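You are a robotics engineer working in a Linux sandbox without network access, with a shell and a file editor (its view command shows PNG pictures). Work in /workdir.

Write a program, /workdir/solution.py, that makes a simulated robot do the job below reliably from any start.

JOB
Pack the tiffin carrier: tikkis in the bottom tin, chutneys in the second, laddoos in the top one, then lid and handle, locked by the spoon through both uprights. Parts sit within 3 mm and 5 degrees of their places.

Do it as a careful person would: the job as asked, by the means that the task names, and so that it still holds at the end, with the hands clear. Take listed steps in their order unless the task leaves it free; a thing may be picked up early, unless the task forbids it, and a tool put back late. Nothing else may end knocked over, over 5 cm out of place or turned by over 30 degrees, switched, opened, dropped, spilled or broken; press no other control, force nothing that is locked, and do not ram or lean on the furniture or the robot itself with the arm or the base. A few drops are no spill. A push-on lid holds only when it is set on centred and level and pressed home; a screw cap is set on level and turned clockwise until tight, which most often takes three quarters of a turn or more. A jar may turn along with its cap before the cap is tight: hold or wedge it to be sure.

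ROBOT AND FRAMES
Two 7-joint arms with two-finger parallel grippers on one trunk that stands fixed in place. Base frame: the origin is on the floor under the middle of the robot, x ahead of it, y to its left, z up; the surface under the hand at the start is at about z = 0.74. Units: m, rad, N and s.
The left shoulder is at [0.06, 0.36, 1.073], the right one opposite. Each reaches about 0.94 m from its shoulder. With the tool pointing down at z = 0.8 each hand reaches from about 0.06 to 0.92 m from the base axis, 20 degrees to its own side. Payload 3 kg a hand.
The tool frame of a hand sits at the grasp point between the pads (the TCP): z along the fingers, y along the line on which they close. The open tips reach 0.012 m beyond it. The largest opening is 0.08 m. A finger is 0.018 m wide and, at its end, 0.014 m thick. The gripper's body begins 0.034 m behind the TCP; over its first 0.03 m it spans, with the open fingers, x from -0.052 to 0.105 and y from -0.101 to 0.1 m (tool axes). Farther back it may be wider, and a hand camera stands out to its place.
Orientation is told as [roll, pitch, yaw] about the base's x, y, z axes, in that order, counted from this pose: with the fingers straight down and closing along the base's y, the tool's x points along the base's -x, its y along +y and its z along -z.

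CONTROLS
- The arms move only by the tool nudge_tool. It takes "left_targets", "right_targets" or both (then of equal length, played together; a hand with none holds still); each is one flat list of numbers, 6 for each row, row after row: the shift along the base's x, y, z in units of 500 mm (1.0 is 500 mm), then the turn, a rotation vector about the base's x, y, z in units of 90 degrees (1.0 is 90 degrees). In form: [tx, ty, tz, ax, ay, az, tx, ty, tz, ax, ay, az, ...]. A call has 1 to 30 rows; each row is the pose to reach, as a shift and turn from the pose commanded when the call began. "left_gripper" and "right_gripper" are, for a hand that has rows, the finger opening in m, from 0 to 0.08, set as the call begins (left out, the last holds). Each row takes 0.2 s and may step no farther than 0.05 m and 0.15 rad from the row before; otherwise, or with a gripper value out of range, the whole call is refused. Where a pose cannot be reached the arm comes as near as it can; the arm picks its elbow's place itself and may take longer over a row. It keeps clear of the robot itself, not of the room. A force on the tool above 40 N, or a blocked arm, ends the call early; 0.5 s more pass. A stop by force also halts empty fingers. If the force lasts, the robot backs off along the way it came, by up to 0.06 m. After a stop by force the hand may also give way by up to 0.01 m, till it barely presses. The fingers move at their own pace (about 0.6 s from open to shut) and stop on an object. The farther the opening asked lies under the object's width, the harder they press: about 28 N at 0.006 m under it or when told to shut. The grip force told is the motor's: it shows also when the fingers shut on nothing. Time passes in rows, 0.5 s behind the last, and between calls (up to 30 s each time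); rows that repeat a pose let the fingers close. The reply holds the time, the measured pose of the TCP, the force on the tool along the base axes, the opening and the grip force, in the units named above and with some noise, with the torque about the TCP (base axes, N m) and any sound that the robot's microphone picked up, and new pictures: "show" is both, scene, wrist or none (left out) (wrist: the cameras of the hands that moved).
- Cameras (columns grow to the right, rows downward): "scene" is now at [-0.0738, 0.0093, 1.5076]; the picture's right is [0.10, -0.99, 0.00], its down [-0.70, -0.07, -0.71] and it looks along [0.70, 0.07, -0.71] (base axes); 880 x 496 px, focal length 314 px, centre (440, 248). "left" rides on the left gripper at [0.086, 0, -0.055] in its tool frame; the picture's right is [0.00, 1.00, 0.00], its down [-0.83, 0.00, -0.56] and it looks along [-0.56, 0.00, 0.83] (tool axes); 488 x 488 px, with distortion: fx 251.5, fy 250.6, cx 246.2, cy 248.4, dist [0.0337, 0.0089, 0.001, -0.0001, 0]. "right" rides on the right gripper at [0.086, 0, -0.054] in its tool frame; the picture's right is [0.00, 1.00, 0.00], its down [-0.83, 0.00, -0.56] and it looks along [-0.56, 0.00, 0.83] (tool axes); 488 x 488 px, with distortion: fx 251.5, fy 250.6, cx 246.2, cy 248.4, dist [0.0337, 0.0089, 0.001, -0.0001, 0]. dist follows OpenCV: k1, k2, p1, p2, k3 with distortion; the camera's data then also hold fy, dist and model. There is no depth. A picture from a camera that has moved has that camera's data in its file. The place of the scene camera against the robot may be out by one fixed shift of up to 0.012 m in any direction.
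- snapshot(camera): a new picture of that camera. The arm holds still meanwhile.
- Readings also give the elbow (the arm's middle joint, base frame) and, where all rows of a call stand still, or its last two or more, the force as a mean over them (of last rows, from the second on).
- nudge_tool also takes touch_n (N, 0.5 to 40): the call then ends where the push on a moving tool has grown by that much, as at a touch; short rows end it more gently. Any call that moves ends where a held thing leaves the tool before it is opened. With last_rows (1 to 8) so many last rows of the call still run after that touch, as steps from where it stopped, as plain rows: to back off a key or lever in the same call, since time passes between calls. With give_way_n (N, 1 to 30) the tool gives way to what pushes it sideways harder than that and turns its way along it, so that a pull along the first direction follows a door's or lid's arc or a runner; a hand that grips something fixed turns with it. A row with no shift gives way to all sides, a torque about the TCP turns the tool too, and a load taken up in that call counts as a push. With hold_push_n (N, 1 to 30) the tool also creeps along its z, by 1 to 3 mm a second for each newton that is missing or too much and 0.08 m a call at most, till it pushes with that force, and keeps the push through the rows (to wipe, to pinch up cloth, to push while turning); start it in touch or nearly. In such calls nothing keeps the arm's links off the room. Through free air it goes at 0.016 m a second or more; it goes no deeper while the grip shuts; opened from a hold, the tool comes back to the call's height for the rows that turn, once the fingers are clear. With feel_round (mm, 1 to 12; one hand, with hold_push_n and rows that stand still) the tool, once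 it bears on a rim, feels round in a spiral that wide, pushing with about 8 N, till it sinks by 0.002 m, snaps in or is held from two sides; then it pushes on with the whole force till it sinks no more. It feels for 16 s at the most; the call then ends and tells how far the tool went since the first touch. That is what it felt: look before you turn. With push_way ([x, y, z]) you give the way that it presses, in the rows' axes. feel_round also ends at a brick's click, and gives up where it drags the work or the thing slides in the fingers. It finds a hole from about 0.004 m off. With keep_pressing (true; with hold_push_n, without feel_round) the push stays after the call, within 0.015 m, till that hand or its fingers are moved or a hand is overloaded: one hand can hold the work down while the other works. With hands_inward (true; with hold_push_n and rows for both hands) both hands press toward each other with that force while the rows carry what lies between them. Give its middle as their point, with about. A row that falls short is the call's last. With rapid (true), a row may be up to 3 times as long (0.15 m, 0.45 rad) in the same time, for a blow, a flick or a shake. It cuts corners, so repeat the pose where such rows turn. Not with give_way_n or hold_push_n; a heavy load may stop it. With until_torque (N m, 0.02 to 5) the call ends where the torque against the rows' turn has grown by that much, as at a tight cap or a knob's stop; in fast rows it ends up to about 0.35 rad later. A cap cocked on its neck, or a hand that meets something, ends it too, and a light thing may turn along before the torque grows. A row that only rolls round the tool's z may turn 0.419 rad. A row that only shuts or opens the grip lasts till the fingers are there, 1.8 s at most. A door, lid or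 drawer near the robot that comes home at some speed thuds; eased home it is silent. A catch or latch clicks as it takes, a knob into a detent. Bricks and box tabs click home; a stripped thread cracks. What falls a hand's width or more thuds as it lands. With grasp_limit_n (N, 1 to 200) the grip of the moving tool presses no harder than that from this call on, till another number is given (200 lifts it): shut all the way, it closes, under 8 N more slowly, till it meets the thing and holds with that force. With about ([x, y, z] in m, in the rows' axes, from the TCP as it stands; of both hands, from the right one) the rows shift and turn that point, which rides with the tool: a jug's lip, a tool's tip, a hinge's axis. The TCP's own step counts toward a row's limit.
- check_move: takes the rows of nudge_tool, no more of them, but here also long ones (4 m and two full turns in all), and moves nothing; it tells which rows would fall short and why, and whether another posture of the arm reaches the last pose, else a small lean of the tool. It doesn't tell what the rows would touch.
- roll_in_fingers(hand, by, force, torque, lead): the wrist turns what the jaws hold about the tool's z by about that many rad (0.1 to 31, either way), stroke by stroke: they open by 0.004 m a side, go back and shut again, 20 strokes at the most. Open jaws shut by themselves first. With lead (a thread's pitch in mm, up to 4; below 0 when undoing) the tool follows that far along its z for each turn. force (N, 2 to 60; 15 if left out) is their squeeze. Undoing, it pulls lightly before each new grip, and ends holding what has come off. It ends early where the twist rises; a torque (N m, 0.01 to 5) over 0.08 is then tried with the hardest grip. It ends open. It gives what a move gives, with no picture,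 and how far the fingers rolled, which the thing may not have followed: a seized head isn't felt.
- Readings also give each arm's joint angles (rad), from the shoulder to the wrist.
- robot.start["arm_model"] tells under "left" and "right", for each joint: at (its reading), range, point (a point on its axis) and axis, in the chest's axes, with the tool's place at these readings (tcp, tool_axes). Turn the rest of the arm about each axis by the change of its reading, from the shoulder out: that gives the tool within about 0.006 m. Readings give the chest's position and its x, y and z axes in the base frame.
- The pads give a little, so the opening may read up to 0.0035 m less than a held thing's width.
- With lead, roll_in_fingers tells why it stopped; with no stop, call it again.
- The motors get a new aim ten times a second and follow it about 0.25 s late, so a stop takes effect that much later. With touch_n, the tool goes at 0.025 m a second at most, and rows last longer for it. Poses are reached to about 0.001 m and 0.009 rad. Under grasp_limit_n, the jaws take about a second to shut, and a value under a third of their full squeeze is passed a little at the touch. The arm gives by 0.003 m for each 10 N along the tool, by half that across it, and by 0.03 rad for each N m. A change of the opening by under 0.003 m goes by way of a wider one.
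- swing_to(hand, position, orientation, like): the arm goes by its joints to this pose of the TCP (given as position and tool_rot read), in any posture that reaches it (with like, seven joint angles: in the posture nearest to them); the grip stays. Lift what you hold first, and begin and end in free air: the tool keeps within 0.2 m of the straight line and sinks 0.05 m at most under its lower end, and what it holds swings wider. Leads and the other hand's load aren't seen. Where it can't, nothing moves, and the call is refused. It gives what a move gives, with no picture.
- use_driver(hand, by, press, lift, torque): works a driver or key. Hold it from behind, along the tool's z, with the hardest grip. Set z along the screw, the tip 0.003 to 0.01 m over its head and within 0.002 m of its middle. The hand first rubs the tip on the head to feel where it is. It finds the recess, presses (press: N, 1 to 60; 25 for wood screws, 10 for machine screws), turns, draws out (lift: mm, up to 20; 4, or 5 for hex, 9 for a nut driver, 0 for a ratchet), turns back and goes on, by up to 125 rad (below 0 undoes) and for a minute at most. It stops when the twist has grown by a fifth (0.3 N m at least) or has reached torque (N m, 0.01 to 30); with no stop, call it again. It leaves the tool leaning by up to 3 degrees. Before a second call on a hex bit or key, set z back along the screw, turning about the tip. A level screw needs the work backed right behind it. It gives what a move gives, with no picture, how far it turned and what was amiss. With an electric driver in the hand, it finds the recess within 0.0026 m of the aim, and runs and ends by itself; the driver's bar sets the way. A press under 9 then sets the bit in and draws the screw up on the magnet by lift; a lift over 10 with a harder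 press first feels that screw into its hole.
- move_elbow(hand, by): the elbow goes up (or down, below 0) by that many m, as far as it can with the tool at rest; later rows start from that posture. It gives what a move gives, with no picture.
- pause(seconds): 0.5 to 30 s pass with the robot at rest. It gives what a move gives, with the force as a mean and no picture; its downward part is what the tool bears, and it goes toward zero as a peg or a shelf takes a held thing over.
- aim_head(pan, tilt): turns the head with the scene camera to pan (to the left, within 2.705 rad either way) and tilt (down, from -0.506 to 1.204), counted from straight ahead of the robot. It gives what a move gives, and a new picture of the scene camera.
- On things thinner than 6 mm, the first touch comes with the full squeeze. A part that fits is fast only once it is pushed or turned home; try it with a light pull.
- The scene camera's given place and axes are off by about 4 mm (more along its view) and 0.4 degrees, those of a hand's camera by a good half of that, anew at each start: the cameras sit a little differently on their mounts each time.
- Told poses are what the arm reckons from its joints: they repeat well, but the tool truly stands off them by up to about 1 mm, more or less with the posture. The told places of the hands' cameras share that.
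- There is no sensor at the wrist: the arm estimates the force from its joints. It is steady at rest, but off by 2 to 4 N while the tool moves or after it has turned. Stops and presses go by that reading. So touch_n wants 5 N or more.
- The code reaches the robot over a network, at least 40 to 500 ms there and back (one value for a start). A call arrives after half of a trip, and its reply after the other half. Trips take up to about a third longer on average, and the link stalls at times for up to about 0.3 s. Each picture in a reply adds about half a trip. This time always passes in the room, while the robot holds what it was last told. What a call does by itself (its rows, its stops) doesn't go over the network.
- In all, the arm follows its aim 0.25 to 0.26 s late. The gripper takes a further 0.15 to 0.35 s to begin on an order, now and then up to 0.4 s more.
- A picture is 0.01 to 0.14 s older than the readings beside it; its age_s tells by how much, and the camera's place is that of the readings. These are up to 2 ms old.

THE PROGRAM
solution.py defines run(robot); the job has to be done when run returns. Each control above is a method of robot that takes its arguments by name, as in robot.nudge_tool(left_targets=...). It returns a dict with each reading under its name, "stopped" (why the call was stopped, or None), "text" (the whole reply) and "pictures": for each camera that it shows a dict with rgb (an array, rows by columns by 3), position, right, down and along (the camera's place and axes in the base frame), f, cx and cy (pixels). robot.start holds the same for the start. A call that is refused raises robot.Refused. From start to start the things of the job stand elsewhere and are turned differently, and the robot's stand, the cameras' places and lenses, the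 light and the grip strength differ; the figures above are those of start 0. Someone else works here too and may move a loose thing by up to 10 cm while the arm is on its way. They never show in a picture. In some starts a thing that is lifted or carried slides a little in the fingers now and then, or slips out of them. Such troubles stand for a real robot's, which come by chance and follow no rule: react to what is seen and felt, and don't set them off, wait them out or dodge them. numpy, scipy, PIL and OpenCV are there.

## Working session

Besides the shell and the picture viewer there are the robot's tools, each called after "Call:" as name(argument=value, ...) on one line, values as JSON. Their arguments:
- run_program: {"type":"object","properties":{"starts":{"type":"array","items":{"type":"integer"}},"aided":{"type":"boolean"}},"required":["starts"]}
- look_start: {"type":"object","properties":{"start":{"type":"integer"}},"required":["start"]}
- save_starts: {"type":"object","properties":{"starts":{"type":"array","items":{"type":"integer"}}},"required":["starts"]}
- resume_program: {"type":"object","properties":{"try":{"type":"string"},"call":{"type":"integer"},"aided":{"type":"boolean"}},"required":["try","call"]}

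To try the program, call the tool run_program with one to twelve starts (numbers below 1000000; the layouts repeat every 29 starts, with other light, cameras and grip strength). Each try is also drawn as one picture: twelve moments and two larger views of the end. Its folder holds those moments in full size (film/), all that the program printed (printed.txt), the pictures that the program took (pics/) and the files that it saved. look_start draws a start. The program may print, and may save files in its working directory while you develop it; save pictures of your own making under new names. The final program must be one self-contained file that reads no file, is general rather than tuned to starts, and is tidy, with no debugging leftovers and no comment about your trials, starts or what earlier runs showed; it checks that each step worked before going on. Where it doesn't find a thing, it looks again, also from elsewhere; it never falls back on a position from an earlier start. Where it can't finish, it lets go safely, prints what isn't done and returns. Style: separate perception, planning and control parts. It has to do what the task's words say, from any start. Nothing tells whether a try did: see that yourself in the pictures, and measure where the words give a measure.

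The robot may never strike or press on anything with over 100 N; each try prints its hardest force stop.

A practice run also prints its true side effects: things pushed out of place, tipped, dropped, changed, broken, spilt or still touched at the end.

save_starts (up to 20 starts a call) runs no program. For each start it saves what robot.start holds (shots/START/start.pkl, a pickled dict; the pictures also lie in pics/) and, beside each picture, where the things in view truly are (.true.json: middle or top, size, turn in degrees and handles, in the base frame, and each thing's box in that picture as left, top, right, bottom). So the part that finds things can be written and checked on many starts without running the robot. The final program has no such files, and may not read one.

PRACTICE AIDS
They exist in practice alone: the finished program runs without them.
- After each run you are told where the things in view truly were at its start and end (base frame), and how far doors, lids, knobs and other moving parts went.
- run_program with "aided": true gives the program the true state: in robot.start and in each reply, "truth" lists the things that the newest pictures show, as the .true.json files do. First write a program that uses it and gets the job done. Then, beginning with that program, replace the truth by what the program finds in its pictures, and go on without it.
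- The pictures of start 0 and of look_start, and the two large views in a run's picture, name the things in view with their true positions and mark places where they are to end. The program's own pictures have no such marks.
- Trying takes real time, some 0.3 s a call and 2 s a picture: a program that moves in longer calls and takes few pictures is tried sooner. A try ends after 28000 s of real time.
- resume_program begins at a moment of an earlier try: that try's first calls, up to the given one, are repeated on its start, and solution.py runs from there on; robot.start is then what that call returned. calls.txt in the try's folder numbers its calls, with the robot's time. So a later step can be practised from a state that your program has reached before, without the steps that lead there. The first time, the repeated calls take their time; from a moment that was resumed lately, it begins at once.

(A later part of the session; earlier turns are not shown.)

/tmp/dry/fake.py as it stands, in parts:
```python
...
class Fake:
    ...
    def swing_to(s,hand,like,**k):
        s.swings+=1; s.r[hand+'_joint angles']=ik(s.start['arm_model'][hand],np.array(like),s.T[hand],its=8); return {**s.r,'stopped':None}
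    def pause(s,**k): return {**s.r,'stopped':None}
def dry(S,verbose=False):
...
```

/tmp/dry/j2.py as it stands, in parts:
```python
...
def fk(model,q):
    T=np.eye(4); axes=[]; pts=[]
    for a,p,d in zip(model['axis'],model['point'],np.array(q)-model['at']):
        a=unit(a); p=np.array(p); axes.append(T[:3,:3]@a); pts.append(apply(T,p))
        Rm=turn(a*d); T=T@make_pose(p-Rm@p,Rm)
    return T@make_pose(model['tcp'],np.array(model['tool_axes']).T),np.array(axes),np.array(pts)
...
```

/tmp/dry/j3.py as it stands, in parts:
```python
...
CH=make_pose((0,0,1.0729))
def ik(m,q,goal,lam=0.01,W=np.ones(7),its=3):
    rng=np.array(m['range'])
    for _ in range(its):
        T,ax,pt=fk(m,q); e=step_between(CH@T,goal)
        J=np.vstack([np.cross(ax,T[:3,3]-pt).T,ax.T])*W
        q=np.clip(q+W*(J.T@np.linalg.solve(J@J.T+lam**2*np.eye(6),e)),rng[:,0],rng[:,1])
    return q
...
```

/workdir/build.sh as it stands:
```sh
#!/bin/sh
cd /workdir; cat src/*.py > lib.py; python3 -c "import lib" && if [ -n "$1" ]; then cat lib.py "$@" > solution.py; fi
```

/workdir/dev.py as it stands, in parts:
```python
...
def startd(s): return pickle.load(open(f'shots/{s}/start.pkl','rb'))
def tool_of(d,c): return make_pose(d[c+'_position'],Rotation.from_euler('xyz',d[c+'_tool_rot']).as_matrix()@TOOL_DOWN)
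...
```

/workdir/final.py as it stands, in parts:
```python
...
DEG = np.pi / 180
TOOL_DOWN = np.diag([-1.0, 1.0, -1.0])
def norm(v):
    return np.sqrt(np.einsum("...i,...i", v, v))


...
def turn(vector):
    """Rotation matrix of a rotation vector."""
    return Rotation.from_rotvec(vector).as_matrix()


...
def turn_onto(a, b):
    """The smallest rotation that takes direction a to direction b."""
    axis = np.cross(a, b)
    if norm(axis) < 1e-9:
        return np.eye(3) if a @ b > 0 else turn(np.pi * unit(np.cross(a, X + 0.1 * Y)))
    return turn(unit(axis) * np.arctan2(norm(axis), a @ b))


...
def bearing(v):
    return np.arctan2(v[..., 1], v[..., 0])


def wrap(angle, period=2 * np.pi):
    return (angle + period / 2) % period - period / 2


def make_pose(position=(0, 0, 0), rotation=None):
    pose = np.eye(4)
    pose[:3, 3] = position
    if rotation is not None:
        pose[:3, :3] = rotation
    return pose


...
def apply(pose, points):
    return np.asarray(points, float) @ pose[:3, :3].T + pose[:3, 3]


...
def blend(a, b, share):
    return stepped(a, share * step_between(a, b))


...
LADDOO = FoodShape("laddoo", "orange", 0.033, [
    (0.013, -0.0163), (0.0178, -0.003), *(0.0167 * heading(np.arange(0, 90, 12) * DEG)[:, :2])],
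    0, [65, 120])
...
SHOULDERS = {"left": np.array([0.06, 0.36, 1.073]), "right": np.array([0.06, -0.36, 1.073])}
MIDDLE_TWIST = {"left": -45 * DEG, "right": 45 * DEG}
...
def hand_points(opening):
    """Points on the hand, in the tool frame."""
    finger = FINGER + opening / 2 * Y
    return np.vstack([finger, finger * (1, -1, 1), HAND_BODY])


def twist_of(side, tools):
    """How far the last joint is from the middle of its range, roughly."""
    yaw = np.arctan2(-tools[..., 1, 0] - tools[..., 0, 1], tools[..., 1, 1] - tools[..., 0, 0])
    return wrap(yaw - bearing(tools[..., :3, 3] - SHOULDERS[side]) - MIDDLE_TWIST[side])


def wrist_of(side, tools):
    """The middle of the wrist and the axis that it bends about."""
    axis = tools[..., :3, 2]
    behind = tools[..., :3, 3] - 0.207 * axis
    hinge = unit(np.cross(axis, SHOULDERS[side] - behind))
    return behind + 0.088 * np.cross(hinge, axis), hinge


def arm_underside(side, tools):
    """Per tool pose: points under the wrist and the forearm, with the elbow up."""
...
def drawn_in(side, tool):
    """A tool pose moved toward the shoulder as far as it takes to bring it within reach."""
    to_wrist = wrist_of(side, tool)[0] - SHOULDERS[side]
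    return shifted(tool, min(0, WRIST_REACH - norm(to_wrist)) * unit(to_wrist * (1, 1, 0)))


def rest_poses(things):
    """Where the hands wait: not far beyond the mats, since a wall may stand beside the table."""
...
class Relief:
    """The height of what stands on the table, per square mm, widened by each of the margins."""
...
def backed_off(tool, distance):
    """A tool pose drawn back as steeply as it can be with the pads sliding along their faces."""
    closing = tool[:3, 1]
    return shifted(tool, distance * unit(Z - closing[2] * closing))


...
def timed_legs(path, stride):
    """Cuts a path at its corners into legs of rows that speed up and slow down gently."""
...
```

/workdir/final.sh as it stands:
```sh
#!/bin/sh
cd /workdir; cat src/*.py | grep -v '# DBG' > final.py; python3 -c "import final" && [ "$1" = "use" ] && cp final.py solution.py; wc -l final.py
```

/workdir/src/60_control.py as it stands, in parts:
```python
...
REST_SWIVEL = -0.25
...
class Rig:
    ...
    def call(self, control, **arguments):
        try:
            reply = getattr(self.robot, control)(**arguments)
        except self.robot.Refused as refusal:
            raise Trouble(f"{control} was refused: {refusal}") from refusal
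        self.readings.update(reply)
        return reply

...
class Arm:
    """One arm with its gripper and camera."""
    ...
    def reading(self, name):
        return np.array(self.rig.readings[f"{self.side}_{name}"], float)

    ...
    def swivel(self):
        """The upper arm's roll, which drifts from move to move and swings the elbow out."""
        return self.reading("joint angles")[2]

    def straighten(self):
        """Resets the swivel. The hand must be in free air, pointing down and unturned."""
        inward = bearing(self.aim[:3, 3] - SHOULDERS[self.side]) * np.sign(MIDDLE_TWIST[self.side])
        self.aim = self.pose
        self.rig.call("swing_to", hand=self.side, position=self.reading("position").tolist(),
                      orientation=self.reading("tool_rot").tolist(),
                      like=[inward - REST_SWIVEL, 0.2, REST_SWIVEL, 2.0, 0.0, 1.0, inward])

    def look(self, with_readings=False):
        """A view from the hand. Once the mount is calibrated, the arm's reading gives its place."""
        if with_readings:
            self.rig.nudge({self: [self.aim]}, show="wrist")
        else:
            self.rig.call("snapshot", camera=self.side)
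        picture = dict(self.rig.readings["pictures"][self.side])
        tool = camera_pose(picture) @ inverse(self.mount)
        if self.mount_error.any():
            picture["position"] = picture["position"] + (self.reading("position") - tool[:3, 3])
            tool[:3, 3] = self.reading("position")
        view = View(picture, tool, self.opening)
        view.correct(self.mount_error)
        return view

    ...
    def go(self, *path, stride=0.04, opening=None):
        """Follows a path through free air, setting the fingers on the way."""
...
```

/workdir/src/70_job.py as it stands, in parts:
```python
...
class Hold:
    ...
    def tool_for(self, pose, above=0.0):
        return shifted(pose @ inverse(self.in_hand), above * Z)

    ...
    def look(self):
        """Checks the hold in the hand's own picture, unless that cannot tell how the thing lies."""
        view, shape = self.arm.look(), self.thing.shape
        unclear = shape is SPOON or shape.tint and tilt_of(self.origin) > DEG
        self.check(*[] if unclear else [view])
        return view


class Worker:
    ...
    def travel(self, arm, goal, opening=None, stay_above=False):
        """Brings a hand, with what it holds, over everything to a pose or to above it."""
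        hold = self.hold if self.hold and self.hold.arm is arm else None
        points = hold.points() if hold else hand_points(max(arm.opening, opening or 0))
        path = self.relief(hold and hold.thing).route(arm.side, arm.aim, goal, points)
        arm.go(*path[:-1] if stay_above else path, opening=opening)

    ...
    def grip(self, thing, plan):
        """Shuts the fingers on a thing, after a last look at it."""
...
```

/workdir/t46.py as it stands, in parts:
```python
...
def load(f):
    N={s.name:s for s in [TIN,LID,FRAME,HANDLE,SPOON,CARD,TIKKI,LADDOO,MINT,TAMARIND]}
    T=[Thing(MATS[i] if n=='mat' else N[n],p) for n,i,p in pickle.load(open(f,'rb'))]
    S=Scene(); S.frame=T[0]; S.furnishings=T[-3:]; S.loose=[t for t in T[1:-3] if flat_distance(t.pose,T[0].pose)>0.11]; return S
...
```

```bash
cd /workdir; cat j3.py | head -40; cat > w1.py <<'E'
from dev import *
from j3 import ik,fk,CH
import pickle
s=pickle.load(open('runs/052_start882/state.pkl','rb'))
m=startd(1)['arm_model']['right']
F,ax,pt=fk(m,np.array(s['right_joint angles']))
T=tool_of(s,'right')
print(T.round(3)); print((CH@F)[:3,3])
print('real wrist',apply(CH,pt[5]).round(3),'hinge',ax[5].round(2),'forearm axis',ax[4].round(2),'elbow',apply(CH,pt[3]).round(3),'swivel',np.degrees(np.arcsin(ax[3][2])))
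w,h=wrist_of('right',T[None]); print('model',w.round(3),h.round(2))
U=arm_underside('right',T[None])[0]; print(U[:,2].min()); L=np.array([.668,-.146,.768])
k=np.argsort(norm((U-L)[:,:2]))[:6]; print(U[k].round(3),norm((U-L)[:,:2])[k].round(3))
W=apply(CH,pt[5]); f=-ax[4]; h=ax[5]; n=np.cross(f,h)
print('laddoo in forearm frame (back, hinge, normal)',((L-W)@np.array([f,h,n]).T).round(3), LADDOO.height, LADDOO.radius)
E
python3 w1.py; grep -A1 '^12 ' o1.txt o2.txt | cut -c1-900; sed -n 1,260p src/70_job.py
```

```text
from j2 import *
CH=make_pose((0,0,1.0729))
def ik(m,q,goal,lam=0.01,W=np.ones(7),its=3):
    rng=np.array(m['range'])
    for _ in range(its):
        T,ax,pt=fk(m,q); e=step_between(CH@T,goal)
        J=np.vstack([np.cross(ax,T[:3,3]-pt).T,ax.T])*W
        q=np.clip(q+W*(J.T@np.linalg.solve(J@J.T+lam**2*np.eye(6),e)),rng[:,0],rng[:,1])
    return q
if __name__=='__main__':
  R=Run('17/13',cal=False)
  for lam in (0.01,0.05):
    errs=[]
    for side in('left','right'):
        m=R.log[0][2]['arm_model'][side]
        for k in range(1,230):
            n,kw,rep=R.log[k]
            if side+'_targets' not in kw or rep.get('stopped'): continue
            rows=np.reshape(kw[side+'_targets'],(-1,6))*np.repeat([0.5,np.pi/2],3)
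            if len(rows)<8: continue
            q=np.array(R.readings[k-1][side+'_joint angles']); T0=CH@fk(m,q)[0]; prev=T0
            for r in rows:
                g=stepped(T0,r)
                for s in (0.5,1): q=ik(m,q,blend(prev,g,s),lam)
                prev=g
            e=q-R.readings[k][side+'_joint angles']; errs.append(e[2])
    print(lam,np.round(errs,2),np.std(errs))
[[ 0.613  0.352  0.707  0.867]
 [ 0.234 -0.936  0.263 -0.05 ]
 [ 0.755  0.004 -0.656  0.791]
 [ 0.     0.     0.     1.   ]]
[ 0.8677 -0.0512  0.7906]
real wrist [ 0.711 -0.182  0.884] hinge [-0.7   0.42 -0.58] forearm axis [ 0.71  0.32 -0.62] elbow [ 0.38  -0.298  1.063] swivel 16.79824467204729
model [[ 0.667 -0.127  0.86 ]] [[-0.36  0.93 -0.02]]
0.8022936204086508
[[ 0.661 -0.165  0.805]
 [ 0.649 -0.134  0.804]
 [ 0.654 -0.168  0.834]
 [ 0.642 -0.137  0.833]
 [ 0.698 -0.151  0.805]
 [ 0.686 -0.12   0.804]] [0.021 0.023 0.026 0.028 0.03  0.032]
laddoo in forearm frame (back, hinge, normal) [-0.053  0.112  0.033] 0.033 0.0178
o1.txt:12 263 calls 71s frame [0.686 0.027] left [] short [] lim [1.79 0.39 2.11 0.51 1.84 0.57 0.53] sw 25 elbow -0.40 wrist -0.58 wall -0.81 swings 5
o1.txt-   tama r c5.2 l42 | tin l c0.0 l0 | tikk r c10.8 l11 d12 | tikk r c11.6 l11 d11 | tikk r c6.8 l20 d5 | tikk l c12.6 l11 d12 | tin l c0.0 l0 | mint l c7.7 l18 d4 | tama r c4.9 l18 d5 | tin l c0.1 l0 | ladd r c2.4 l18 d2 | ladd r c2.5 l18 d2 | ladd r c4.8 l18 d2 | ladd l c4.9 l18 d2 | lid l c0.0 l0 | hand r c0.1 l0 | spoo r c0.7 l8 | spoo r c0.3 l0

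# ============================================================================
# Control: looking, taking and putting down
# ============================================================================

# Per stop: x, the left hand's y, the right hand's y, z, and how many degrees the hands turn in.
SURVEY = [(0.56, 0.17, -0.32, 1.10, 0), (0.56, 0.40, -0.10, 1.10, 0), (0.56, 0.60, 0.12, 1.10, 0),
          (0.68, 0.50, 0.0, 1.02, 0), (0.68, 0.25, -0.22, 1.02, 0)]
SIDE_SURVEY = [(0.77, 0.28, -0.13, 1.02, 70), (0.77, 0.55, -0.34, 1.02, 70),
               (0.57, 0.55, -0.36, 1.00, 40), (0.55, 0.30, -0.12, 1.00, 40)]
WIDE_OPEN = 0.08


class Hold:
    """A thing in a hand."""

    def __init__(self, arm, thing, plan):
        self.arm, self.thing, self.plan = arm, thing, plan
        self.origin, self.in_hand = thing.pose, inverse(arm.aim) @ thing.pose
        self.way_back = []  # tool poses to pass before the thing is free to be lifted

    def points(self):
        return np.vstack([hand_points(self.plan.grip.width),
                          apply(self.in_hand, self.thing.shape.skin[::7])])

    def tool_for(self, pose, above=0.0):
        return shifted(pose @ inverse(self.in_hand), above * Z)

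    def is_firm(self):
        width = self.plan.grip.width
        return 0.7 * width - 0.0008 < self.arm.opening < width + 0.006

    def check(self, *views, blockers=()):
        """Makes sure that the thing is still held, and measures how it lies in the fingers."""
        shape = self.thing.shape
        require(self.is_firm(), f"the {shape.name} is not in the fingers")
        if views:
            tool = self.arm.pose if shape is SPOON else views[0].tool
            in_hand = fit_in_hand(shape, self.in_hand, tool, views, blockers)
            require(in_hand is not None, f"the {shape.name} lies amiss in the fingers")
            self.in_hand, self.thing.pose = in_hand, tool @ in_hand

    def look(self):
        """Checks the hold in the hand's own picture, unless that cannot tell how the thing lies."""
        view, shape = self.arm.look(), self.thing.shape
        unclear = shape is SPOON or shape.tint and tilt_of(self.origin) > DEG
        self.check(*[] if unclear else [view])
        return view


class Worker:
    """The robot at the table: what it knows of the scene, and its basic skills."""

    def __init__(self, robot):
        self.rig, self.scene, self.hold = Rig(robot), Scene(), None
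        self.shunned = []  # tool poses at which something went wrong

    def relief(self, *left_out):
        return Relief(self.scene.besides(*left_out), self.shunned)

    def survey(self, stops):
        """Looks over the whole table with both hands' cameras and finds everything anew."""
        views = {arm: [] for arm in self.rig.arms.values()}
        for x, left_y, right_y, z, inward in stops:
            self.rig.go_both({arm: make_pose((x, y, z), turn(yaw * DEG * Z) @ TOOL_DOWN)
                              for arm, y, yaw in zip(views, (left_y, right_y), (-inward, inward))})
            for arm in views:
                views[arm].append(arm.look())
        for arm in views:
            if not arm.mount_error.any():
                arm.mount_error = calibrate_mount(views[arm])
        __import__("pickle").dump({a.side: a.mount_error for a in views}, open("mount.pkl", "wb"))  # DBG
        require(self.scene.find_all(sum(views.values(), [])), "the frame is not to be seen")
        require({*MATS} <= {thing.shape for thing in self.scene.things}, "a mat is not to be seen")
        print("scene", [(t.shape.name, t.position.round(3).tolist(), round(tilt_of(t.pose) / DEG)) for t in self.scene.things])  # DBG

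    def refind(self, thing, views, spread):
        held = [self.hold.thing] if self.hold else []
        shaded = thing in self.scene.packed
        require(follow(thing, views, self.scene.blockers(thing) + held, spread, shaded),
                f"the {thing.shape.name} is not where it was")

    def look_at(self, arm, target, distance, depression, **choices):
        tool = viewpoint(self.relief(), arm.side, target, distance, depression * DEG, **choices)
        require(tool is not None, f"the {arm.side} hand finds no place to look from")
        self.travel(arm, tool, WIDE_OPEN)
        return arm.look(with_readings=bool(self.hold))

    def travel(self, arm, goal, opening=None, stay_above=False):
        """Brings a hand, with what it holds, over everything to a pose or to above it."""
        hold = self.hold if self.hold and self.hold.arm is arm else None
        points = hold.points() if hold else hand_points(max(arm.opening, opening or 0))
        path = self.relief(hold and hold.thing).route(arm.side, arm.aim, goal, points)
        arm.go(*path[:-1] if stay_above else path, opening=opening)

    def retire(self, arm):
        """Brings an arm to its side of the table, and its elbow up."""
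        rest = rest_poses(self.scene.furnishings)[arm.side]
        if arm.miss(rest) > 0.02:
            self.travel(arm, rest, WIDE_OPEN)
        if abs(arm.swivel - REST_SWIVEL) > 0.2:
            arm.straighten()

    def call_on(self, side):
        """Gives one arm the table, in a good posture; the other goes to its side."""
        for arm in sorted(self.rig.arms.values(), key=lambda arm: arm.side == side):
            if arm.side != side or abs(arm.swivel) > 0.55:
                self.retire(arm)
        return self.rig.arms[side]

    def grip(self, thing, plan):
        """Shuts the fingers on a thing, after a last look at it."""
        name = thing.shape.name
        require(plan, f"no hand can bring the {name} to its place")
        arm, grip = self.call_on(plan.side), plan.grip
        print("take", thing.shape.name, plan.side, "cost", round(plan.cost, 1), "lean", round(tilt_of(grip.tool @ make_pose((0, 0, 0), TOOL_DOWN)) / DEG), "raised", round(plan.raised * 1e3, 1), "drop", round(plan.drop * 1e3, 1))  # DBG
        thing.pose = spun(thing.pose, plan.spin)
        self.travel(arm, backed_off(thing.pose @ grip.tool, 0.075), max(0.05, grip.opening))
        self.refind(thing, [arm.look()], LYING if thing.shape.tint else STANDING)
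        tool = shifted(thing.pose @ grip.tool, plan.raised * Z)
        arm.go(backed_off(tool, 0.04), opening=grip.opening)
        require(arm.feel(tool) < 0.003, f"the fingers met something on their way to the {name}")
        if plan.raised > 0.0055:  # a thing that lies so flat is pinched with the tips on the ground
            arm.feel(shifted(tool, -0.004 * Z), touch=5, stride=0.001)
        self.hold = Hold(arm, thing, plan)
        arm.fingers(0, grip.force)
        print("width", arm.opening, arm.reading("finger_force"))  # DBG
        self.hold.check()
        return self.hold

    def take(self, thing, plan):
        """Grips a thing and lifts it a little."""
        hold = self.grip(thing, plan)
        hold.arm.go(shifted(hold.arm.aim, 0.03 * Z), stride=0.02)
        hold.look()
        return hold

    def let_go(self, *way_out):
        """Opens the fingers just enough and draws the hand back, upward if no way is given."""
        hold, arm = self.hold, self.hold.arm
        if hold.is_firm():
            hold.thing.pose = arm.pose @ hold.in_hand
        self.hold = None
        arm.fingers(min(max(hold.plan.grip.release, arm.opening + 0.004, 0.011), WIDE_OPEN))
        arm.go(*way_out or [backed_off(arm.aim, 0.075)], stride=0.025)

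    def move(self, thing, goals, **choices):
        """Carries a thing to one of some poses in the open. Gives the arm, or None if none can."""
        plan = plan_transfer(self.relief(thing), thing, goals, **choices)
        if not plan:
            return None
        hold = self.take(thing, plan)
        goal = shifted(spun(goals[plan.goal], plan.goal_spin), plan.drop * Z)
        self.travel(hold.arm, hold.tool_for(goal, 0.04))
        hold.look()
        require(hold.arm.feel(hold.tool_for(goal, 0.02), hold.tool_for(goal, -0.0005)) < 0.007,
                f"something lies where the {thing.shape.name} was to go")
        self.let_go()
        return hold.arm

    def slide(self, thing, goal, most_cost=np.inf):
        """Draws a thing a few mm along what it stands on. Tells whether a hand could get at it."""
        grips = GRIPS[thing.shape] + SHALLOW_GRIPS.get(thing.shape, [])
        plan = plan_transfer(self.relief(thing), thing, [thing.pose], grips=grips)
        if within_reach := bool(plan) and plan.cost < most_cost:
            hold = self.grip(thing, plan)
            print("slide", thing.shape.name, ((goal[:3, 3] - thing.position) * 1e3).round(1))  # DBG
            hold.arm.feel(shifted(hold.arm.aim, (goal[:3, 3] - thing.position) * (1, 1, 0)))
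            self.let_go()
        return within_reach

    def put_back(self):
        """Returns what is held to where it was taken from, and lets go of it in any case."""
        if hold := self.hold:
            try:
                self.rig.call("pause", seconds=1.0)
                if hold.is_firm() and hold.way_back:
                    require(hold.arm.feel(*hold.way_back) < 0.005, "the way back is blocked")
                if hold.is_firm() and hold.arm.miss(hold.tool_for(hold.origin)) > 0.006:
                    self.travel(hold.arm, hold.tool_for(hold.origin, 0.03))
                    hold.arm.feel(hold.tool_for(hold.origin))
            finally:
                self.let_go()

    def make_safe(self):
        """Empties the hands and brings them to their sides, as far as that can be done."""
        arms = sorted(self.rig.arms.values(), key=lambda arm: -arm.aim[2, 3])
        for step in [self.put_back] + [partial(self.retire, arm) for arm in 2 * arms]:
            try:
                step()
            except Trouble as trouble:
                print(f"Trouble while making safe: {trouble}")


# ============================================================================
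# The job
# ============================================================================

MOST_SETBACKS = 7  # in a row, without any progress between them
MOST_CORRECTIONS = 5  # of the food's places, per tin
OFF, FAR_OFF = 0.0028, 0.005  # food that lies far off its place takes the room of the next piece


class Job(Worker):
    """Packs the carrier step by step, and goes on from whatever state a setback has left."""

    def __init__(self, robot):
        super().__init__(robot)
        self.filled, self.corrections = 0, 0

    def loose(self, shape):
        things = self.scene.loose_ones(shape)
        require(things, f"a {shape.name} is not to be seen")
        return things

    # ---- checking the carrier

    def inspect(self):
        """Measures the frame, its topmost part and the food in that, from three sides."""
        scene, frame, part = self.scene, self.scene.frame, self.scene.arrived()
        nearer = min(self.rig.arms.values(), key=lambda arm: flat_distance(arm.aim, frame.pose))
        arm, target = self.call_on(nearer.side), seat(frame, max(1, len(scene.stack)))[:3, 3]
        sides = np.arange(25, 56, 10) * DEG * (1 if arm.pose[1, 0] < 0 else -1)
        views = [self.look_at(arm, frame.position + 0.1 * Z, 0.26, 48, azimuths=sides),
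                 self.look_at(arm, target, 0.22, 80, azimuths=AHEAD),
                 self.look_at(arm, frame.position + 0.1 * Z, 0.26, 48, azimuths=-sides)]
        top = part if part and part.shape is not SPOON else [frame, *scene.stack][-1]
        if top is frame:
            self.refind(frame, views, STANDING_FLAT)
            frame.pose = levelled(frame.pose, TABLE_Z)
            return
        self.refind(top, views, spread_of())
        require(scene.find_uprights(views, top), "the frame is not where it was")
        if part and part.shape is SPOON:
            found = find_on_stack(scene, views)
            require(found, "the spoon is not in the uprights")
            part.pose = found[0].pose
        if not part and self.filled < len(scene.stack) <= len(MENU):
            scene.count_packed(Overlay(views))

    def refind_carrier(self, view):
        """Measures the carrier's top again in one view; the rest of it goes along."""
        scene = self.scene
        top = [scene.frame, *scene.stack][-1]
        before = top.pose
        self.refind(top, [view], STANDING_FLAT)
        shift, top.pose = top.position - before[:3, 3], before
        require(norm(shift) < 0.006, "the carrier has moved")
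        scene.move_carrier(shifted(scene.frame.pose, shift * (1, 1, 0)))

    # ---- the frame, the tins and the lid

    def stand_frame(self):
        """Moves the empty frame to where both arms reach it, with its uprights left and right."""
        scene = self.scene
        stand = Thing(FRAME, frame_stand(scene))
        self.make_room(stand)
        if stand.pose is not scene.frame.pose:
            require(self.move(scene.frame, [stand.pose]), "no hand can move the frame")
            scene.frame.pose = stand.pose
```

```bash
cd /workdir; nproc; cat > w2.py <<'E'
from fake import *
S=load('scenes/12.pkl')
s=pickle.load(open('runs/052_start882/state.pkl','rb'))
side='right'; m=startd(1)['arm_model'][side]
T=tool_of(s,side); T[2,3]=0.772; goal=backed_off(T,0.075)
def sim(q,path,start):
    prev=start; worst=0
    for leg in timed_legs([start,*path],0.04):
        for b in leg:
            q=ik(m,ik(m,q,blend(prev,b,.5),its=1),b); prev=b
    F,ax,pt=fk(m,q)
    return q.round(2),'hinge tilt',round(np.degrees(np.arcsin(ax[5][2])))
R=Relief(S.things)
def route(start,goal,share):
    sh=SHOULDERS[side]
    twist=twist_of(side,goal)-twist_of(side,start)+wrap(bearing(goal[:3,3]-sh)-bearing(start[:3,3]-sh))
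    up=turn_onto(start[:3,2],-Z)@start[:3,:3]
    stops=[start,*[make_pose(blend(start,goal,share*k)[:3,3],turn(twist*k*Z)@up) for k in (.5,1)],goal]
    return [drawn_in(side,blend(a,b,x)) for a,b in zip(stops,stops[1:]) for x in np.arange(20)/20]+[goal]
for name,start in (('survey',make_pose((0.68,-0.22,1.02),TOOL_DOWN)),('rest',rest_poses(S.furnishings)[side])):
  for q3 in (-0.5,-0.25,0,0.25,0.5):
    q=ik(m,np.array([-q3,0.2,q3,2,0,1,0]),start,its=10)
    print(name,q[2].round(2),'now',*sim(q,R.route(side,start,goal,hand_points(.08))+[T],start),'| twist first',*sim(q,route(start,goal,.5)+[T],start)[1:],sim(q,route(start,goal,.0)+[T],start)[2])
E
python3 w2.py
```

```text
2
survey -0.4 now [ 0.28  1.36  0.03  0.97 -0.62 -0.06 -2.59] hinge tilt -24 | twist first hinge tilt -10 -1
survey -0.16 now [ 0.24  1.38  0.09  0.93 -0.84 -0.02 -2.44] hinge tilt -29 | twist first hinge tilt -19 -10
survey 0.09 now [ 0.17  1.4   0.21  0.89 -1.07  0.03 -2.33] hinge tilt -33 | twist first hinge tilt -29 -21
survey 0.33 now [ 0.1   1.43  0.36  0.86 -1.28  0.09 -2.26] hinge tilt -36 | twist first hinge tilt -35 -31
survey 0.56 now [ 0.03  1.46  0.51  0.85 -1.46  0.15 -2.23] hinge tilt -37 | twist first hinge tilt -37 -36
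rest -0.64 now [ 0.31  1.35  0.    1.   -0.49 -0.07 -2.69] hinge tilt -19 | twist first hinge tilt 1 -2
rest -0.4 now [ 0.27  1.37  0.05  0.96 -0.7  -0.05 -2.53] hinge tilt -26 | twist first hinge tilt -7 -5
rest -0.15 now [ 0.21  1.38  0.13  0.92 -0.94 -0.   -2.39] hinge tilt -31 | twist first hinge tilt -17 -10
rest 0.1 now [ 0.14  1.41  0.27  0.88 -1.17  0.05 -2.29] hinge tilt -35 | twist first hinge tilt -28 -16
rest 0.35 now [ 0.07  1.44  0.44  0.85 -1.38  0.12 -2.24] hinge tilt -36 | twist first hinge tilt -35 -24
```

```bash
cd /workdir; cat > solution.py <<'E'
import numpy as np
def show(n,r): print(n,r['clock'],r['right_joint angles'],r['right_elbow'],r['right_position'],r['right_tool_rot'],r['stopped'])
def run(robot):
    s=robot.pause(seconds=0.5); show('hover',s); q0=list(s['right_joint angles'])
    for k in range(2):
        r=robot.move_elbow(hand='right',by=0.1); show('elbow',r)
    print(r['text'][-300:])
    r=robot.swing_to(hand='right',position=list(s['right_position']),orientation=list(s['right_tool_rot']),like=q0); show('back',r)
    q=np.array(r['right_joint angles'])
    r=robot.swing_to(hand='right',position=list(s['right_position']),orientation=list(s['right_tool_rot']),like=(q+q[4]*np.array([0,0,0,0,-1,0,1])).tolist()); show('swing',r)
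E
```

```text
(no output)
```

Call:
resume_program(try="051_start882", call=18)

```text
start 882: the program ran to its end; ended at 61 s after 5 calls; force stops 0; side effects: none; picture: runs/053_start882/film.png
truly, at the start (base frame, m): tiffin frame middle [0.686, 0.027, 0.824], turned 97.0 degrees; tiffin tin middle [0.631, 0.205, 0.776], turned -91.0 degrees; tiffin tin middle [0.648, 0.39, 0.776], turned 126.0 degrees; tiffin tin middle [0.796, 0.202, 0.776], turned -91.0 degrees; shallow tiffin lid middle [0.845, 0.43, 0.761], turned 54.0 degrees; fried tikki middle [0.559, -0.039, 0.748], turned 23.0 degrees; laddoo middle [0.668, -0.146, 0.768], turned -90.0 degrees; fried tikki middle [0.541, -0.228, 0.755], turned 18.0 degrees; laddoo middle [0.672, -0.21, 0.768], turned -33.0 degrees; fried tikki middle [0.595, -0.298, 0.76], turned 10.0 degrees; laddoo middle [0.668, -0.298, 0.768], turned -90.0 degrees; fried tikki middle [0.561, -0.368, 0.76], turned 19.0 degrees; laddoo middle [0.668, -0.374, 0.768], turned -90.0 degrees; mint chutney middle [0.747, -0.132, 0.768], turned -90.0 degrees; tamarind chutney middle [0.865, -0.047, 0.756], turned -134.0 degrees; carrying handle middle [0.75, -0.305, 0.787], turned -90.0 degrees
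truly, at the end (base frame, m): tiffin frame middle [0.686, 0.027, 0.824], turned 97.0 degrees; tiffin tin middle [0.631, 0.205, 0.776], turned -91.0 degrees; tiffin tin middle [0.648, 0.39, 0.776], turned 126.0 degrees; tiffin tin middle [0.796, 0.202, 0.776], turned -91.0 degrees; shallow tiffin lid middle [0.845, 0.43, 0.761], turned 54.0 degrees; fried tikki middle [0.559, -0.039, 0.748], turned 23.0 degrees; laddoo middle [0.668, -0.146, 0.768], turned -90.0 degrees; fried tikki middle [0.541, -0.228, 0.755], turned 18.0 degrees; laddoo middle [0.672, -0.21, 0.768], turned -33.0 degrees; fried tikki middle [0.595, -0.298, 0.76], turned 10.0 degrees; laddoo middle [0.668, -0.298, 0.768], turned -90.0 degrees; fried tikki middle [0.561, -0.368, 0.76], turned 19.0 degrees; mint chutney middle [0.747, -0.132, 0.768], turned -90.0 degrees; tamarind chutney middle [0.865, -0.047, 0.756], turned -134.0 degrees; carrying handle middle [0.75, -0.305, 0.787], turned -90.0 degrees; locking spoon middle [0.825, -0.304, 0.763], turned -90.0 degrees
hover 54.7 [0.073, 1.187, 0.342, 1.107, -1.216, 0.108, -2.267] [0.379, -0.309, 1.1188] [0.8622, -0.0508, 0.8472] [0.006, 0.839, -2.777] None
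elbow 56.1 [0.246, 1.133, 0.08, 1.192, -0.691, -0.021, -2.562] [0.37, -0.2749, 1.1331] [0.8617, -0.0503, 0.847] [0.002, 0.838, -2.775] None
elbow 57.0 [0.248, 1.133, 0.079, 1.19, -0.691, -0.021, -2.56] [0.3701, -0.275, 1.1321] [0.8618, -0.0506, 0.8469] [0.002, 0.838, -2.775] None
_joint angles: [0.248, 1.133, 0.079, 1.19, -0.691, -0.021, -2.56]
right_elbow: [0.3701, -0.275, 1.1321]
right hand out of reach, approached as far as the arm can: row 1
chest position: [-0.0, -0.0, 1.0732]
chest axes: [[1.0, 0.0, 0.0], [0.0, 1.0, 0.0], [0.0, 0.0, 1.0]]
head pan, tilt: [-0.007, 0.78]
back 58.5 [0.084, 1.182, 0.328, 1.112, -1.182, 0.106, -2.286] [0.3791, -0.307, 1.1212] [0.862, -0.0509, 0.8469] [0.004, 0.832, -2.78] None
swing 60.9 [0.37, 1.117, -0.014, 1.251, -0.061, -0.065, -3.074] [0.3591, -0.245, 1.1369] [0.8625, -0.0507, 0.8472] [0.005, 0.838, -2.775] None
```

```bash
cd /workdir; cp final_v4.py solution.py; sed -n 260,420p src/70_job.py
```

```text
            scene.frame.pose = stand.pose
            self.make_room(stand)
        self.inspect()

    def make_room(self, stand):
        """Moves aside the food that would be under the carrier, or out of reach behind it."""
        for food in self.scene.loose:
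            if food.shape.tint and is_hemmed_in(food, stand, self.scene.furnishings):
                self.park(food, stand)

    def stack_vessel(self, shape):
        """Lowers a tin, or the lid, between the uprights onto the stack."""
        scene, level = self.scene, len(self.scene.stack)
        plans = {thing: plan_transfer(self.relief(thing), thing, [seat(scene.frame, level)],
                                      sides=("left", "right")) for thing in self.loose(shape)}
        vessel = scene.arrived() or min(plans, key=lambda thing: (
            plans[thing].cost - 1000 * max(0, thing.position[2] - MAT_Z - 0.003)
            if plans[thing] else np.inf))
        hold = self.take(vessel, plans[vessel])
        arm = hold.arm

        def over_seat(height, toward_middle=0.001):
            goal = spun(seat(scene.frame, level), hold.plan.goal_spin)
            off = [scene.frame, *scene.stack][-1].position[:2] - goal[:2, 3]
            goal[:2, 3] += unit(off) * max(0, norm(off) - toward_middle)
            return hold.tool_for(goal, height)

        clear = UPRIGHT_TOP - level * TIN_PITCH + 0.015
        self.travel(arm, over_seat(clear) @ make_pose(hold.in_hand[:3, 3] * (0, 1.7, 0)))
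        self.refind_carrier(hold.look())
        arm.go(over_seat(clear))
        require(arm.feel(over_seat(0.011)) < 0.002, f"the {shape.name} caught on its way down")
        for toward_middle in (0.001, 0.0):
            hold.look()
            arm.go(over_seat(0.009, toward_middle))
            if arm.feel(over_seat(-0.001, toward_middle)) < 0.0035:
                self.let_go(shifted(arm.aim, 0.10 * Z))
                return vessel
            arm.go(over_seat(0.011))
        raise Trouble(f"the {shape.name} does not go home")

    def centre_vessel(self):
        """Draws the top tin, or the lid, to the frame's middle if it sits off it."""
        scene = self.scene
        for _ in range(2):
            if (flat_distance(scene.stack[-1].pose, scene.frame.pose) > 0.0024
                    and self.slide(scene.stack[-1], scene.frame.pose)):
                self.inspect()

    # ---- the food

    def park(self, food, *keep_free):
        """Sets a piece of food down in a free place, as upright as it can. Tells whether it did."""
        scene, tilt = self.scene, tilt_of(food.pose)
        leans = [SELF_RIGHTING] + [lean for lean in HALF_WAY_UP if lean < tilt - 35 * DEG]
        choices = [(lean, keep_free) for lean in leans]
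        if tilt > DEG:
            choices.append((tilt, [food, *keep_free]))
        for lean, taken in choices:
            if arm := self.move(food, parking_places(scene, food, lean, taken), most_drop=0.004,
                                grips=GRIPS[food.shape] + RESCUE_GRIPS[food.shape]):
                break
        else:
            return False
        if food in scene.packed:
            scene.packed.remove(food)
            scene.loose.append(food)
        scene.lay_flat(food)
        views = [arm.look(), self.look_at(arm, food.position, 0.2, 45)]
        found = find_food(Overlay(views), {food.shape: 1}, MAT_Z, scene.blockers(food),
                          ~away_from([food], 0.02))
        require(found, f"the {food.shape.name} is not where it was put")
        food.pose = found[0].pose
        scene.rest(food)
        return True

    def draw_carrier(self, shift):
        """Draws the carrier over the table by the rim of its top tin."""
        scene, tin = self.scene, self.scene.stack[-1]
        before = tin.pose
        require(self.slide(tin, shifted(before, shift)), "no hand can get at the carrier")
        tin.pose = before
        scene.move_carrier(shifted(scene.frame.pose, shift))
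        self.inspect()

    def bring_out(self, food, *keep_free):
        """Parks a piece of food; if the carrier hems it in, that is drawn aside meanwhile."""
        frame = self.scene.frame
        if not self.park(food, *keep_free) and flat_distance(food.pose, frame.pose) > 0.07:
            shift = side_step(self.scene, food)
            self.draw_carrier(shift)
            self.park(food, Thing(FRAME, shifted(frame.pose, -shift)))
            self.draw_carrier(-shift)

    def plan_packing(self, food):
        """The free places for a piece of food, in the top tin's own axes, and a way there."""
        places = food_places(self.scene, food)
        goals = [self.scene.tin_floor() @ place for place in places]
        grips = GRIPS[food.shape] + RESCUE_GRIPS[food.shape] * (food in self.scene.packed)
        return places, plan_transfer(self.relief(food), food, goals, most_drop=0.032, grips=grips)

    def next_food(self):
        """The piece to pack next: from right to left, but one that must be parked may wait."""
        pieces = sorted(self.loose(self.scene.lacking()[0]),
                        key=lambda food: (not lies_on_another(food), food.position[1]))
        for food in pieces:
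            if lies_on_another(food) or goes_straight_in(food, self.plan_packing(food)[1]):
                return food
        return pieces[0]

    def pack(self, food):
        """Puts a piece of food in a free one of its places in the top tin."""
        scene, useless_places = self.scene, []
        places, plan = self.plan_packing(food)
        require(places, f"there is no room for the {food.shape.name} in the tin")
        for most_cost in (EASY, np.inf, np.inf, np.inf):
            if goes_straight_in(food, plan, most_cost):
                break
            if plan:
                self.park(food)
            else:
                if tilt_of(food.pose) <= DEG:
                    useless_places.append(Thing(food.shape, food.pose))
                self.bring_out(food, *useless_places)
            places, plan = self.plan_packing(food)
        hold = self.take(food, plan)
        arm, place = hold.arm, spun(places[plan.goal], plan.goal_spin)

        def way_in():
            goal = scene.tin_floor() @ place
            tool = hold.tool_for(goal)
            tool[2, 3] = max(tool[2, 3], (goal @ plan.grip.tool)[2, 3] + plan.raised + plan.drop)
            gate = self.relief(food).gate(arm.side, tool, hand_points(plan.grip.release))
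            return gate, shifted(tool, 0.03 * Z), shifted(tool, 0.0005 * Z)

        self.travel(arm, shifted(way_in()[0], 0.04 * Z), stay_above=True)
        above = arm.pose
        self.refind_carrier(hold.look())
        gate, over, tool = way_in()
        arm.go(gate, stride=0.025)
        require(arm.feel(over, tool) < 0.008, f"the {food.shape.name} met something in the tin")
        self.let_go(over, gate, make_pose((*gate[:2, 3], above[2, 3]), gate[:3, :3]))
        food.pose = scene.tin_floor() @ place
        if food in scene.loose:
            scene.loose.remove(food)
            scene.packed.append(food)
        view = arm.look()
        self.refind_carrier(view)
        self.refind(food, [view], LYING)

    def correct_food(self, tolerance):
        """Moves one piece that lies off its place in the tin. Tells whether it did."""
        if self.corrections >= MOST_CORRECTIONS:
            return False
        for food in self.scene.packed:
            floor = self.scene.tin_floor()
            goal = min((floor @ place for place in food_places(self.scene, food)),
                       key=partial(flat_distance, food.pose), default=food.pose)
            toppled, off = tilt_of(food.pose) > DEG, flat_distance(goal, food.pose)
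            most_cost = 15 if off < FAR_OFF else np.inf
            self.corrections += toppled or off > tolerance
```

```bash
cd /workdir; python3 - <<'E'
import re
p='src/60_control.py'; s=open(p).read()
old=s[s.index('    def straighten(self):'):s.index('    def look(self, with_readings')]
new='''    def take_posture(self, joints):
        """Changes to the posture nearest to some joint angles; the tool ends where it is."""
        self.aim = self.pose
        self.rig.call("swing_to", hand=self.side, position=self.reading("position").tolist(),
                      orientation=self.reading("tool_rot").tolist(), like=joints)

    def straighten(self):
        """Resets the swivel. The hand must be in free air, pointing down and unturned."""
        inward = bearing(self.aim[:3, 3] - SHOULDERS[self.side]) * np.sign(MIDDLE_TWIST[self.side])
        self.take_posture([inward - REST_SWIVEL, 0.2, REST_SWIVEL, 2.0, 0.0, 1.0, inward])

    def unroll(self):
        """Undoes the roll that the forearm takes up in line with the hand, where it hangs low."""
        *upper, roll, bend, twist = self.reading("joint angles").tolist()
        if abs(roll) > 0.5 and bend < 0.3 and self.aim[2, 2] > -np.cos(35 * DEG):
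            self.take_posture([*upper, 0.0, bend, twist + roll])
            print("unroll", self.side, roll, bend, self.reading("joint angles"))  # DBG

'''
open(p,'w').write(s.replace(old,new))
p='src/70_job.py'; s=open(p).read()
s=s.replace('''    def retire(self, arm):''','''    def approach(self, arm, goal, opening=None):
        """Travels to a pose low over the table, unrolling the forearm before it comes down."""
        self.travel(arm, goal, opening, stay_above=True)
        arm.unroll()
        arm.go(goal)

    def retire(self, arm):''')
s=s.replace("self.travel(arm, backed_off(thing.pose @ grip.tool, 0.075), max(0.05, grip.opening))","self.approach(arm, backed_off(thing.pose @ grip.tool, 0.075), max(0.05, grip.opening))")
s=s.replace("self.travel(hold.arm, hold.tool_for(goal, 0.04))","self.approach(hold.arm, hold.tool_for(goal, 0.04))")
open(p,'w').write(s)
E
diff -r src src_bak_v4 | grep -c '^[<>]'; ./build.sh; cat > fk3.py <<'E'
import fake, lib, builtins
from fake import *
def low(m,q):
    F,ax,pt=fk(m,q); W=apply(CH,pt[5]); return min(W[2]+s*ax[5][2] for s in(-.1,.1))-(CH@F)[2,3]
un=lib.Arm.unroll
def u(a):
    m=a.rig.robot.start['arm_model'][a.side]; q=a.reading('joint angles'); un(a); p=a.reading('joint angles')
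    lean=np.degrees(np.arccos(-a.aim[2,2])); w,h=wrist_of(a.side,a.aim); mod=w[2]-.1*abs(h[2])-a.aim[2,3]
    fired=abs(p-q).max()>1e-6
    if fired or lean>25 and low(m,q)<mod-0.012:
        H=hand_points(.06); mid=apply(fk(m,(p+q)/2)[0],H)-apply(fk(m,q)[0],H)
        builtins.print('  ','FIRED' if fired else 'no',a.side,'held' if a.rig.robot.job.hold else 'empty',a.aim[:3,3].round(2),'lean %.0f'%lean,q[[2,4,5]].round(2),'->',p[[2,4,5]].round(2),'low %.3f -> %.3f model %.3f'%(low(m,q),low(m,p),mod),'stray %.3f down %.3f'%(norm(mid).max(),mid[:,2].min()),flush=True)
lib.Arm.unroll=u
for a in sys.argv[1:]: builtins.print(a,dry(load(f'scenes/{a}.pkl')),flush=True)
E
(OMP_NUM_THREADS=1 python3 fk3.py 12 10 8 2 14 16 18 20 22 24 26 0 4 6 28 > o1.txt 2>&1 &) ; (OMP_NUM_THREADS=1 python3 fk3.py 21 17 15 7 3 1 9 19 23 25 27 5 11 13 > o2.txt 2>&1 &) ; sleep 400; grep -hv '|' o1.txt o2.txt | cut -c1-190
```

```text
28
   FIRED right empty [ 0.86 -0.05  0.85] lean 42 [ 0.33 -1.    0.25] -> [-0.11 -0.03  0.1 ] low 0.065 -> 0.084 model 0.085 stray 0.020 down -0.016
12 284 calls 65s frame [0.686 0.027] left [] short [] lim [1.51 0.4  1.56 0.51 1.65 0.57 0.49] sw 30 elbow -0.43 wrist -0.58 wall -0.81 swings 7
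/workdir/fk3.py:8: RuntimeWarning: invalid value encountered in arccos
  lean=np.degrees(np.arccos(-a.aim[2,2])); w,h=wrist_of(a.side,a.aim); mod=w[2]-.1*abs(h[2])-a.aim[2,3]
   no left empty [0.89 0.08 0.86] lean 33 [ 0.64 -0.91  0.55] -> [ 0.64 -0.91  0.55] low 0.110 -> 0.110 model 0.126 stray 0.000 down 0.000
10 341 calls 100s frame [0.636 0.192] left [] short [] lim [1.43 0.26 1.65 0.31 1.4  0.4  0.51] sw 35 elbow -0.39 wrist -0.39 wall -0.61 swings 7
8 306 calls 86s frame [0.64  0.204] left [] short [] lim [1.8  0.41 2.07 0.32 1.4  0.56 0.45] sw 28 elbow -0.37 wrist -0.38 wall -0.61 swings 7
2 320 calls 87s frame [0.652 0.146] left [] short [] lim [1.63 0.37 1.75 0.4  1.47 0.18 0.5 ] sw 25 elbow -0.39 wrist -0.48 wall -0.71 swings 7
/workdir/fk3.py:8: RuntimeWarning: invalid value encountered in arccos
  lean=np.degrees(np.arccos(-a.aim[2,2])); w,h=wrist_of(a.side,a.aim); mod=w[2]-.1*abs(h[2])-a.aim[2,3]
21 321 calls 88s frame [0.616 0.134] left [] short [] lim [0.76 0.25 0.92 0.28 1.33 0.43 0.42] sw 51 elbow -0.38 wrist -0.43 wall -0.66 swings 11
17 306 calls 93s frame [0.636 0.186] left [] short [] lim [1.53 0.46 0.77 0.3  1.39 0.38 0.21] sw 26 elbow -0.37 wrist -0.39 wall -0.61 swings 8
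15 307 calls 79s frame [0.636 0.192] left [] short [] lim [1.78 0.44 1.75 0.3  1.39 0.61 0.34] sw 25 elbow -0.37 wrist -0.38 wall -0.61 swings 6
7 308 calls 79s frame [0.634 0.088] left [] short [] lim [1.73 0.37 1.93 0.38 1.67 0.47 0.43] sw 30 elbow -0.39 wrist -0.49 wall -0.71 swings 7
```

```bash
cd /workdir; ./final.sh use; grep -n '.\{101,\}\|DBG' final.py; diff final.py final_v4.py
```

```text
2566 final.py
1843,1848d1842
<     def take_posture(self, joints):
<         """Changes to the posture nearest to some joint angles; the tool ends where it is."""
<         self.aim = self.pose
<         self.rig.call("swing_to", hand=self.side, position=self.reading("position").tolist(),
<                       orientation=self.reading("tool_rot").tolist(), like=joints)
< 
1852,1858c1846,1849
<         self.take_posture([inward - REST_SWIVEL, 0.2, REST_SWIVEL, 2.0, 0.0, 1.0, inward])
< 
<     def unroll(self):
<         """Undoes the roll that the forearm takes up in line with the hand, where it hangs low."""
<         *upper, roll, bend, twist = self.reading("joint angles").tolist()
<         if abs(roll) > 0.5 and bend < 0.3 and self.aim[2, 2] > -np.cos(35 * DEG):
<             self.take_posture([*upper, 0.0, bend, twist + roll])
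---
>         self.aim = self.pose
>         self.rig.call("swing_to", hand=self.side, position=self.reading("position").tolist(),
>                       orientation=self.reading("tool_rot").tolist(),
>                       like=[inward - REST_SWIVEL, 0.2, REST_SWIVEL, 2.0, 0.0, 1.0, inward])
2012,2017d2002
<     def approach(self, arm, goal, opening=None):
<         """Travels to a pose low over the table, unrolling the forearm before it comes down."""
<         self.travel(arm, goal, opening, stay_above=True)
<         arm.unroll()
<         arm.go(goal)
< 
2039c2024
<         self.approach(arm, backed_off(thing.pose @ grip.tool, 0.075), max(0.05, grip.opening))
---
>         self.travel(arm, backed_off(thing.pose @ grip.tool, 0.075), max(0.05, grip.opening))
2074c2059
<         self.approach(hold.arm, hold.tool_for(goal, 0.04))
---
>         self.travel(hold.arm, hold.tool_for(goal, 0.04))
```

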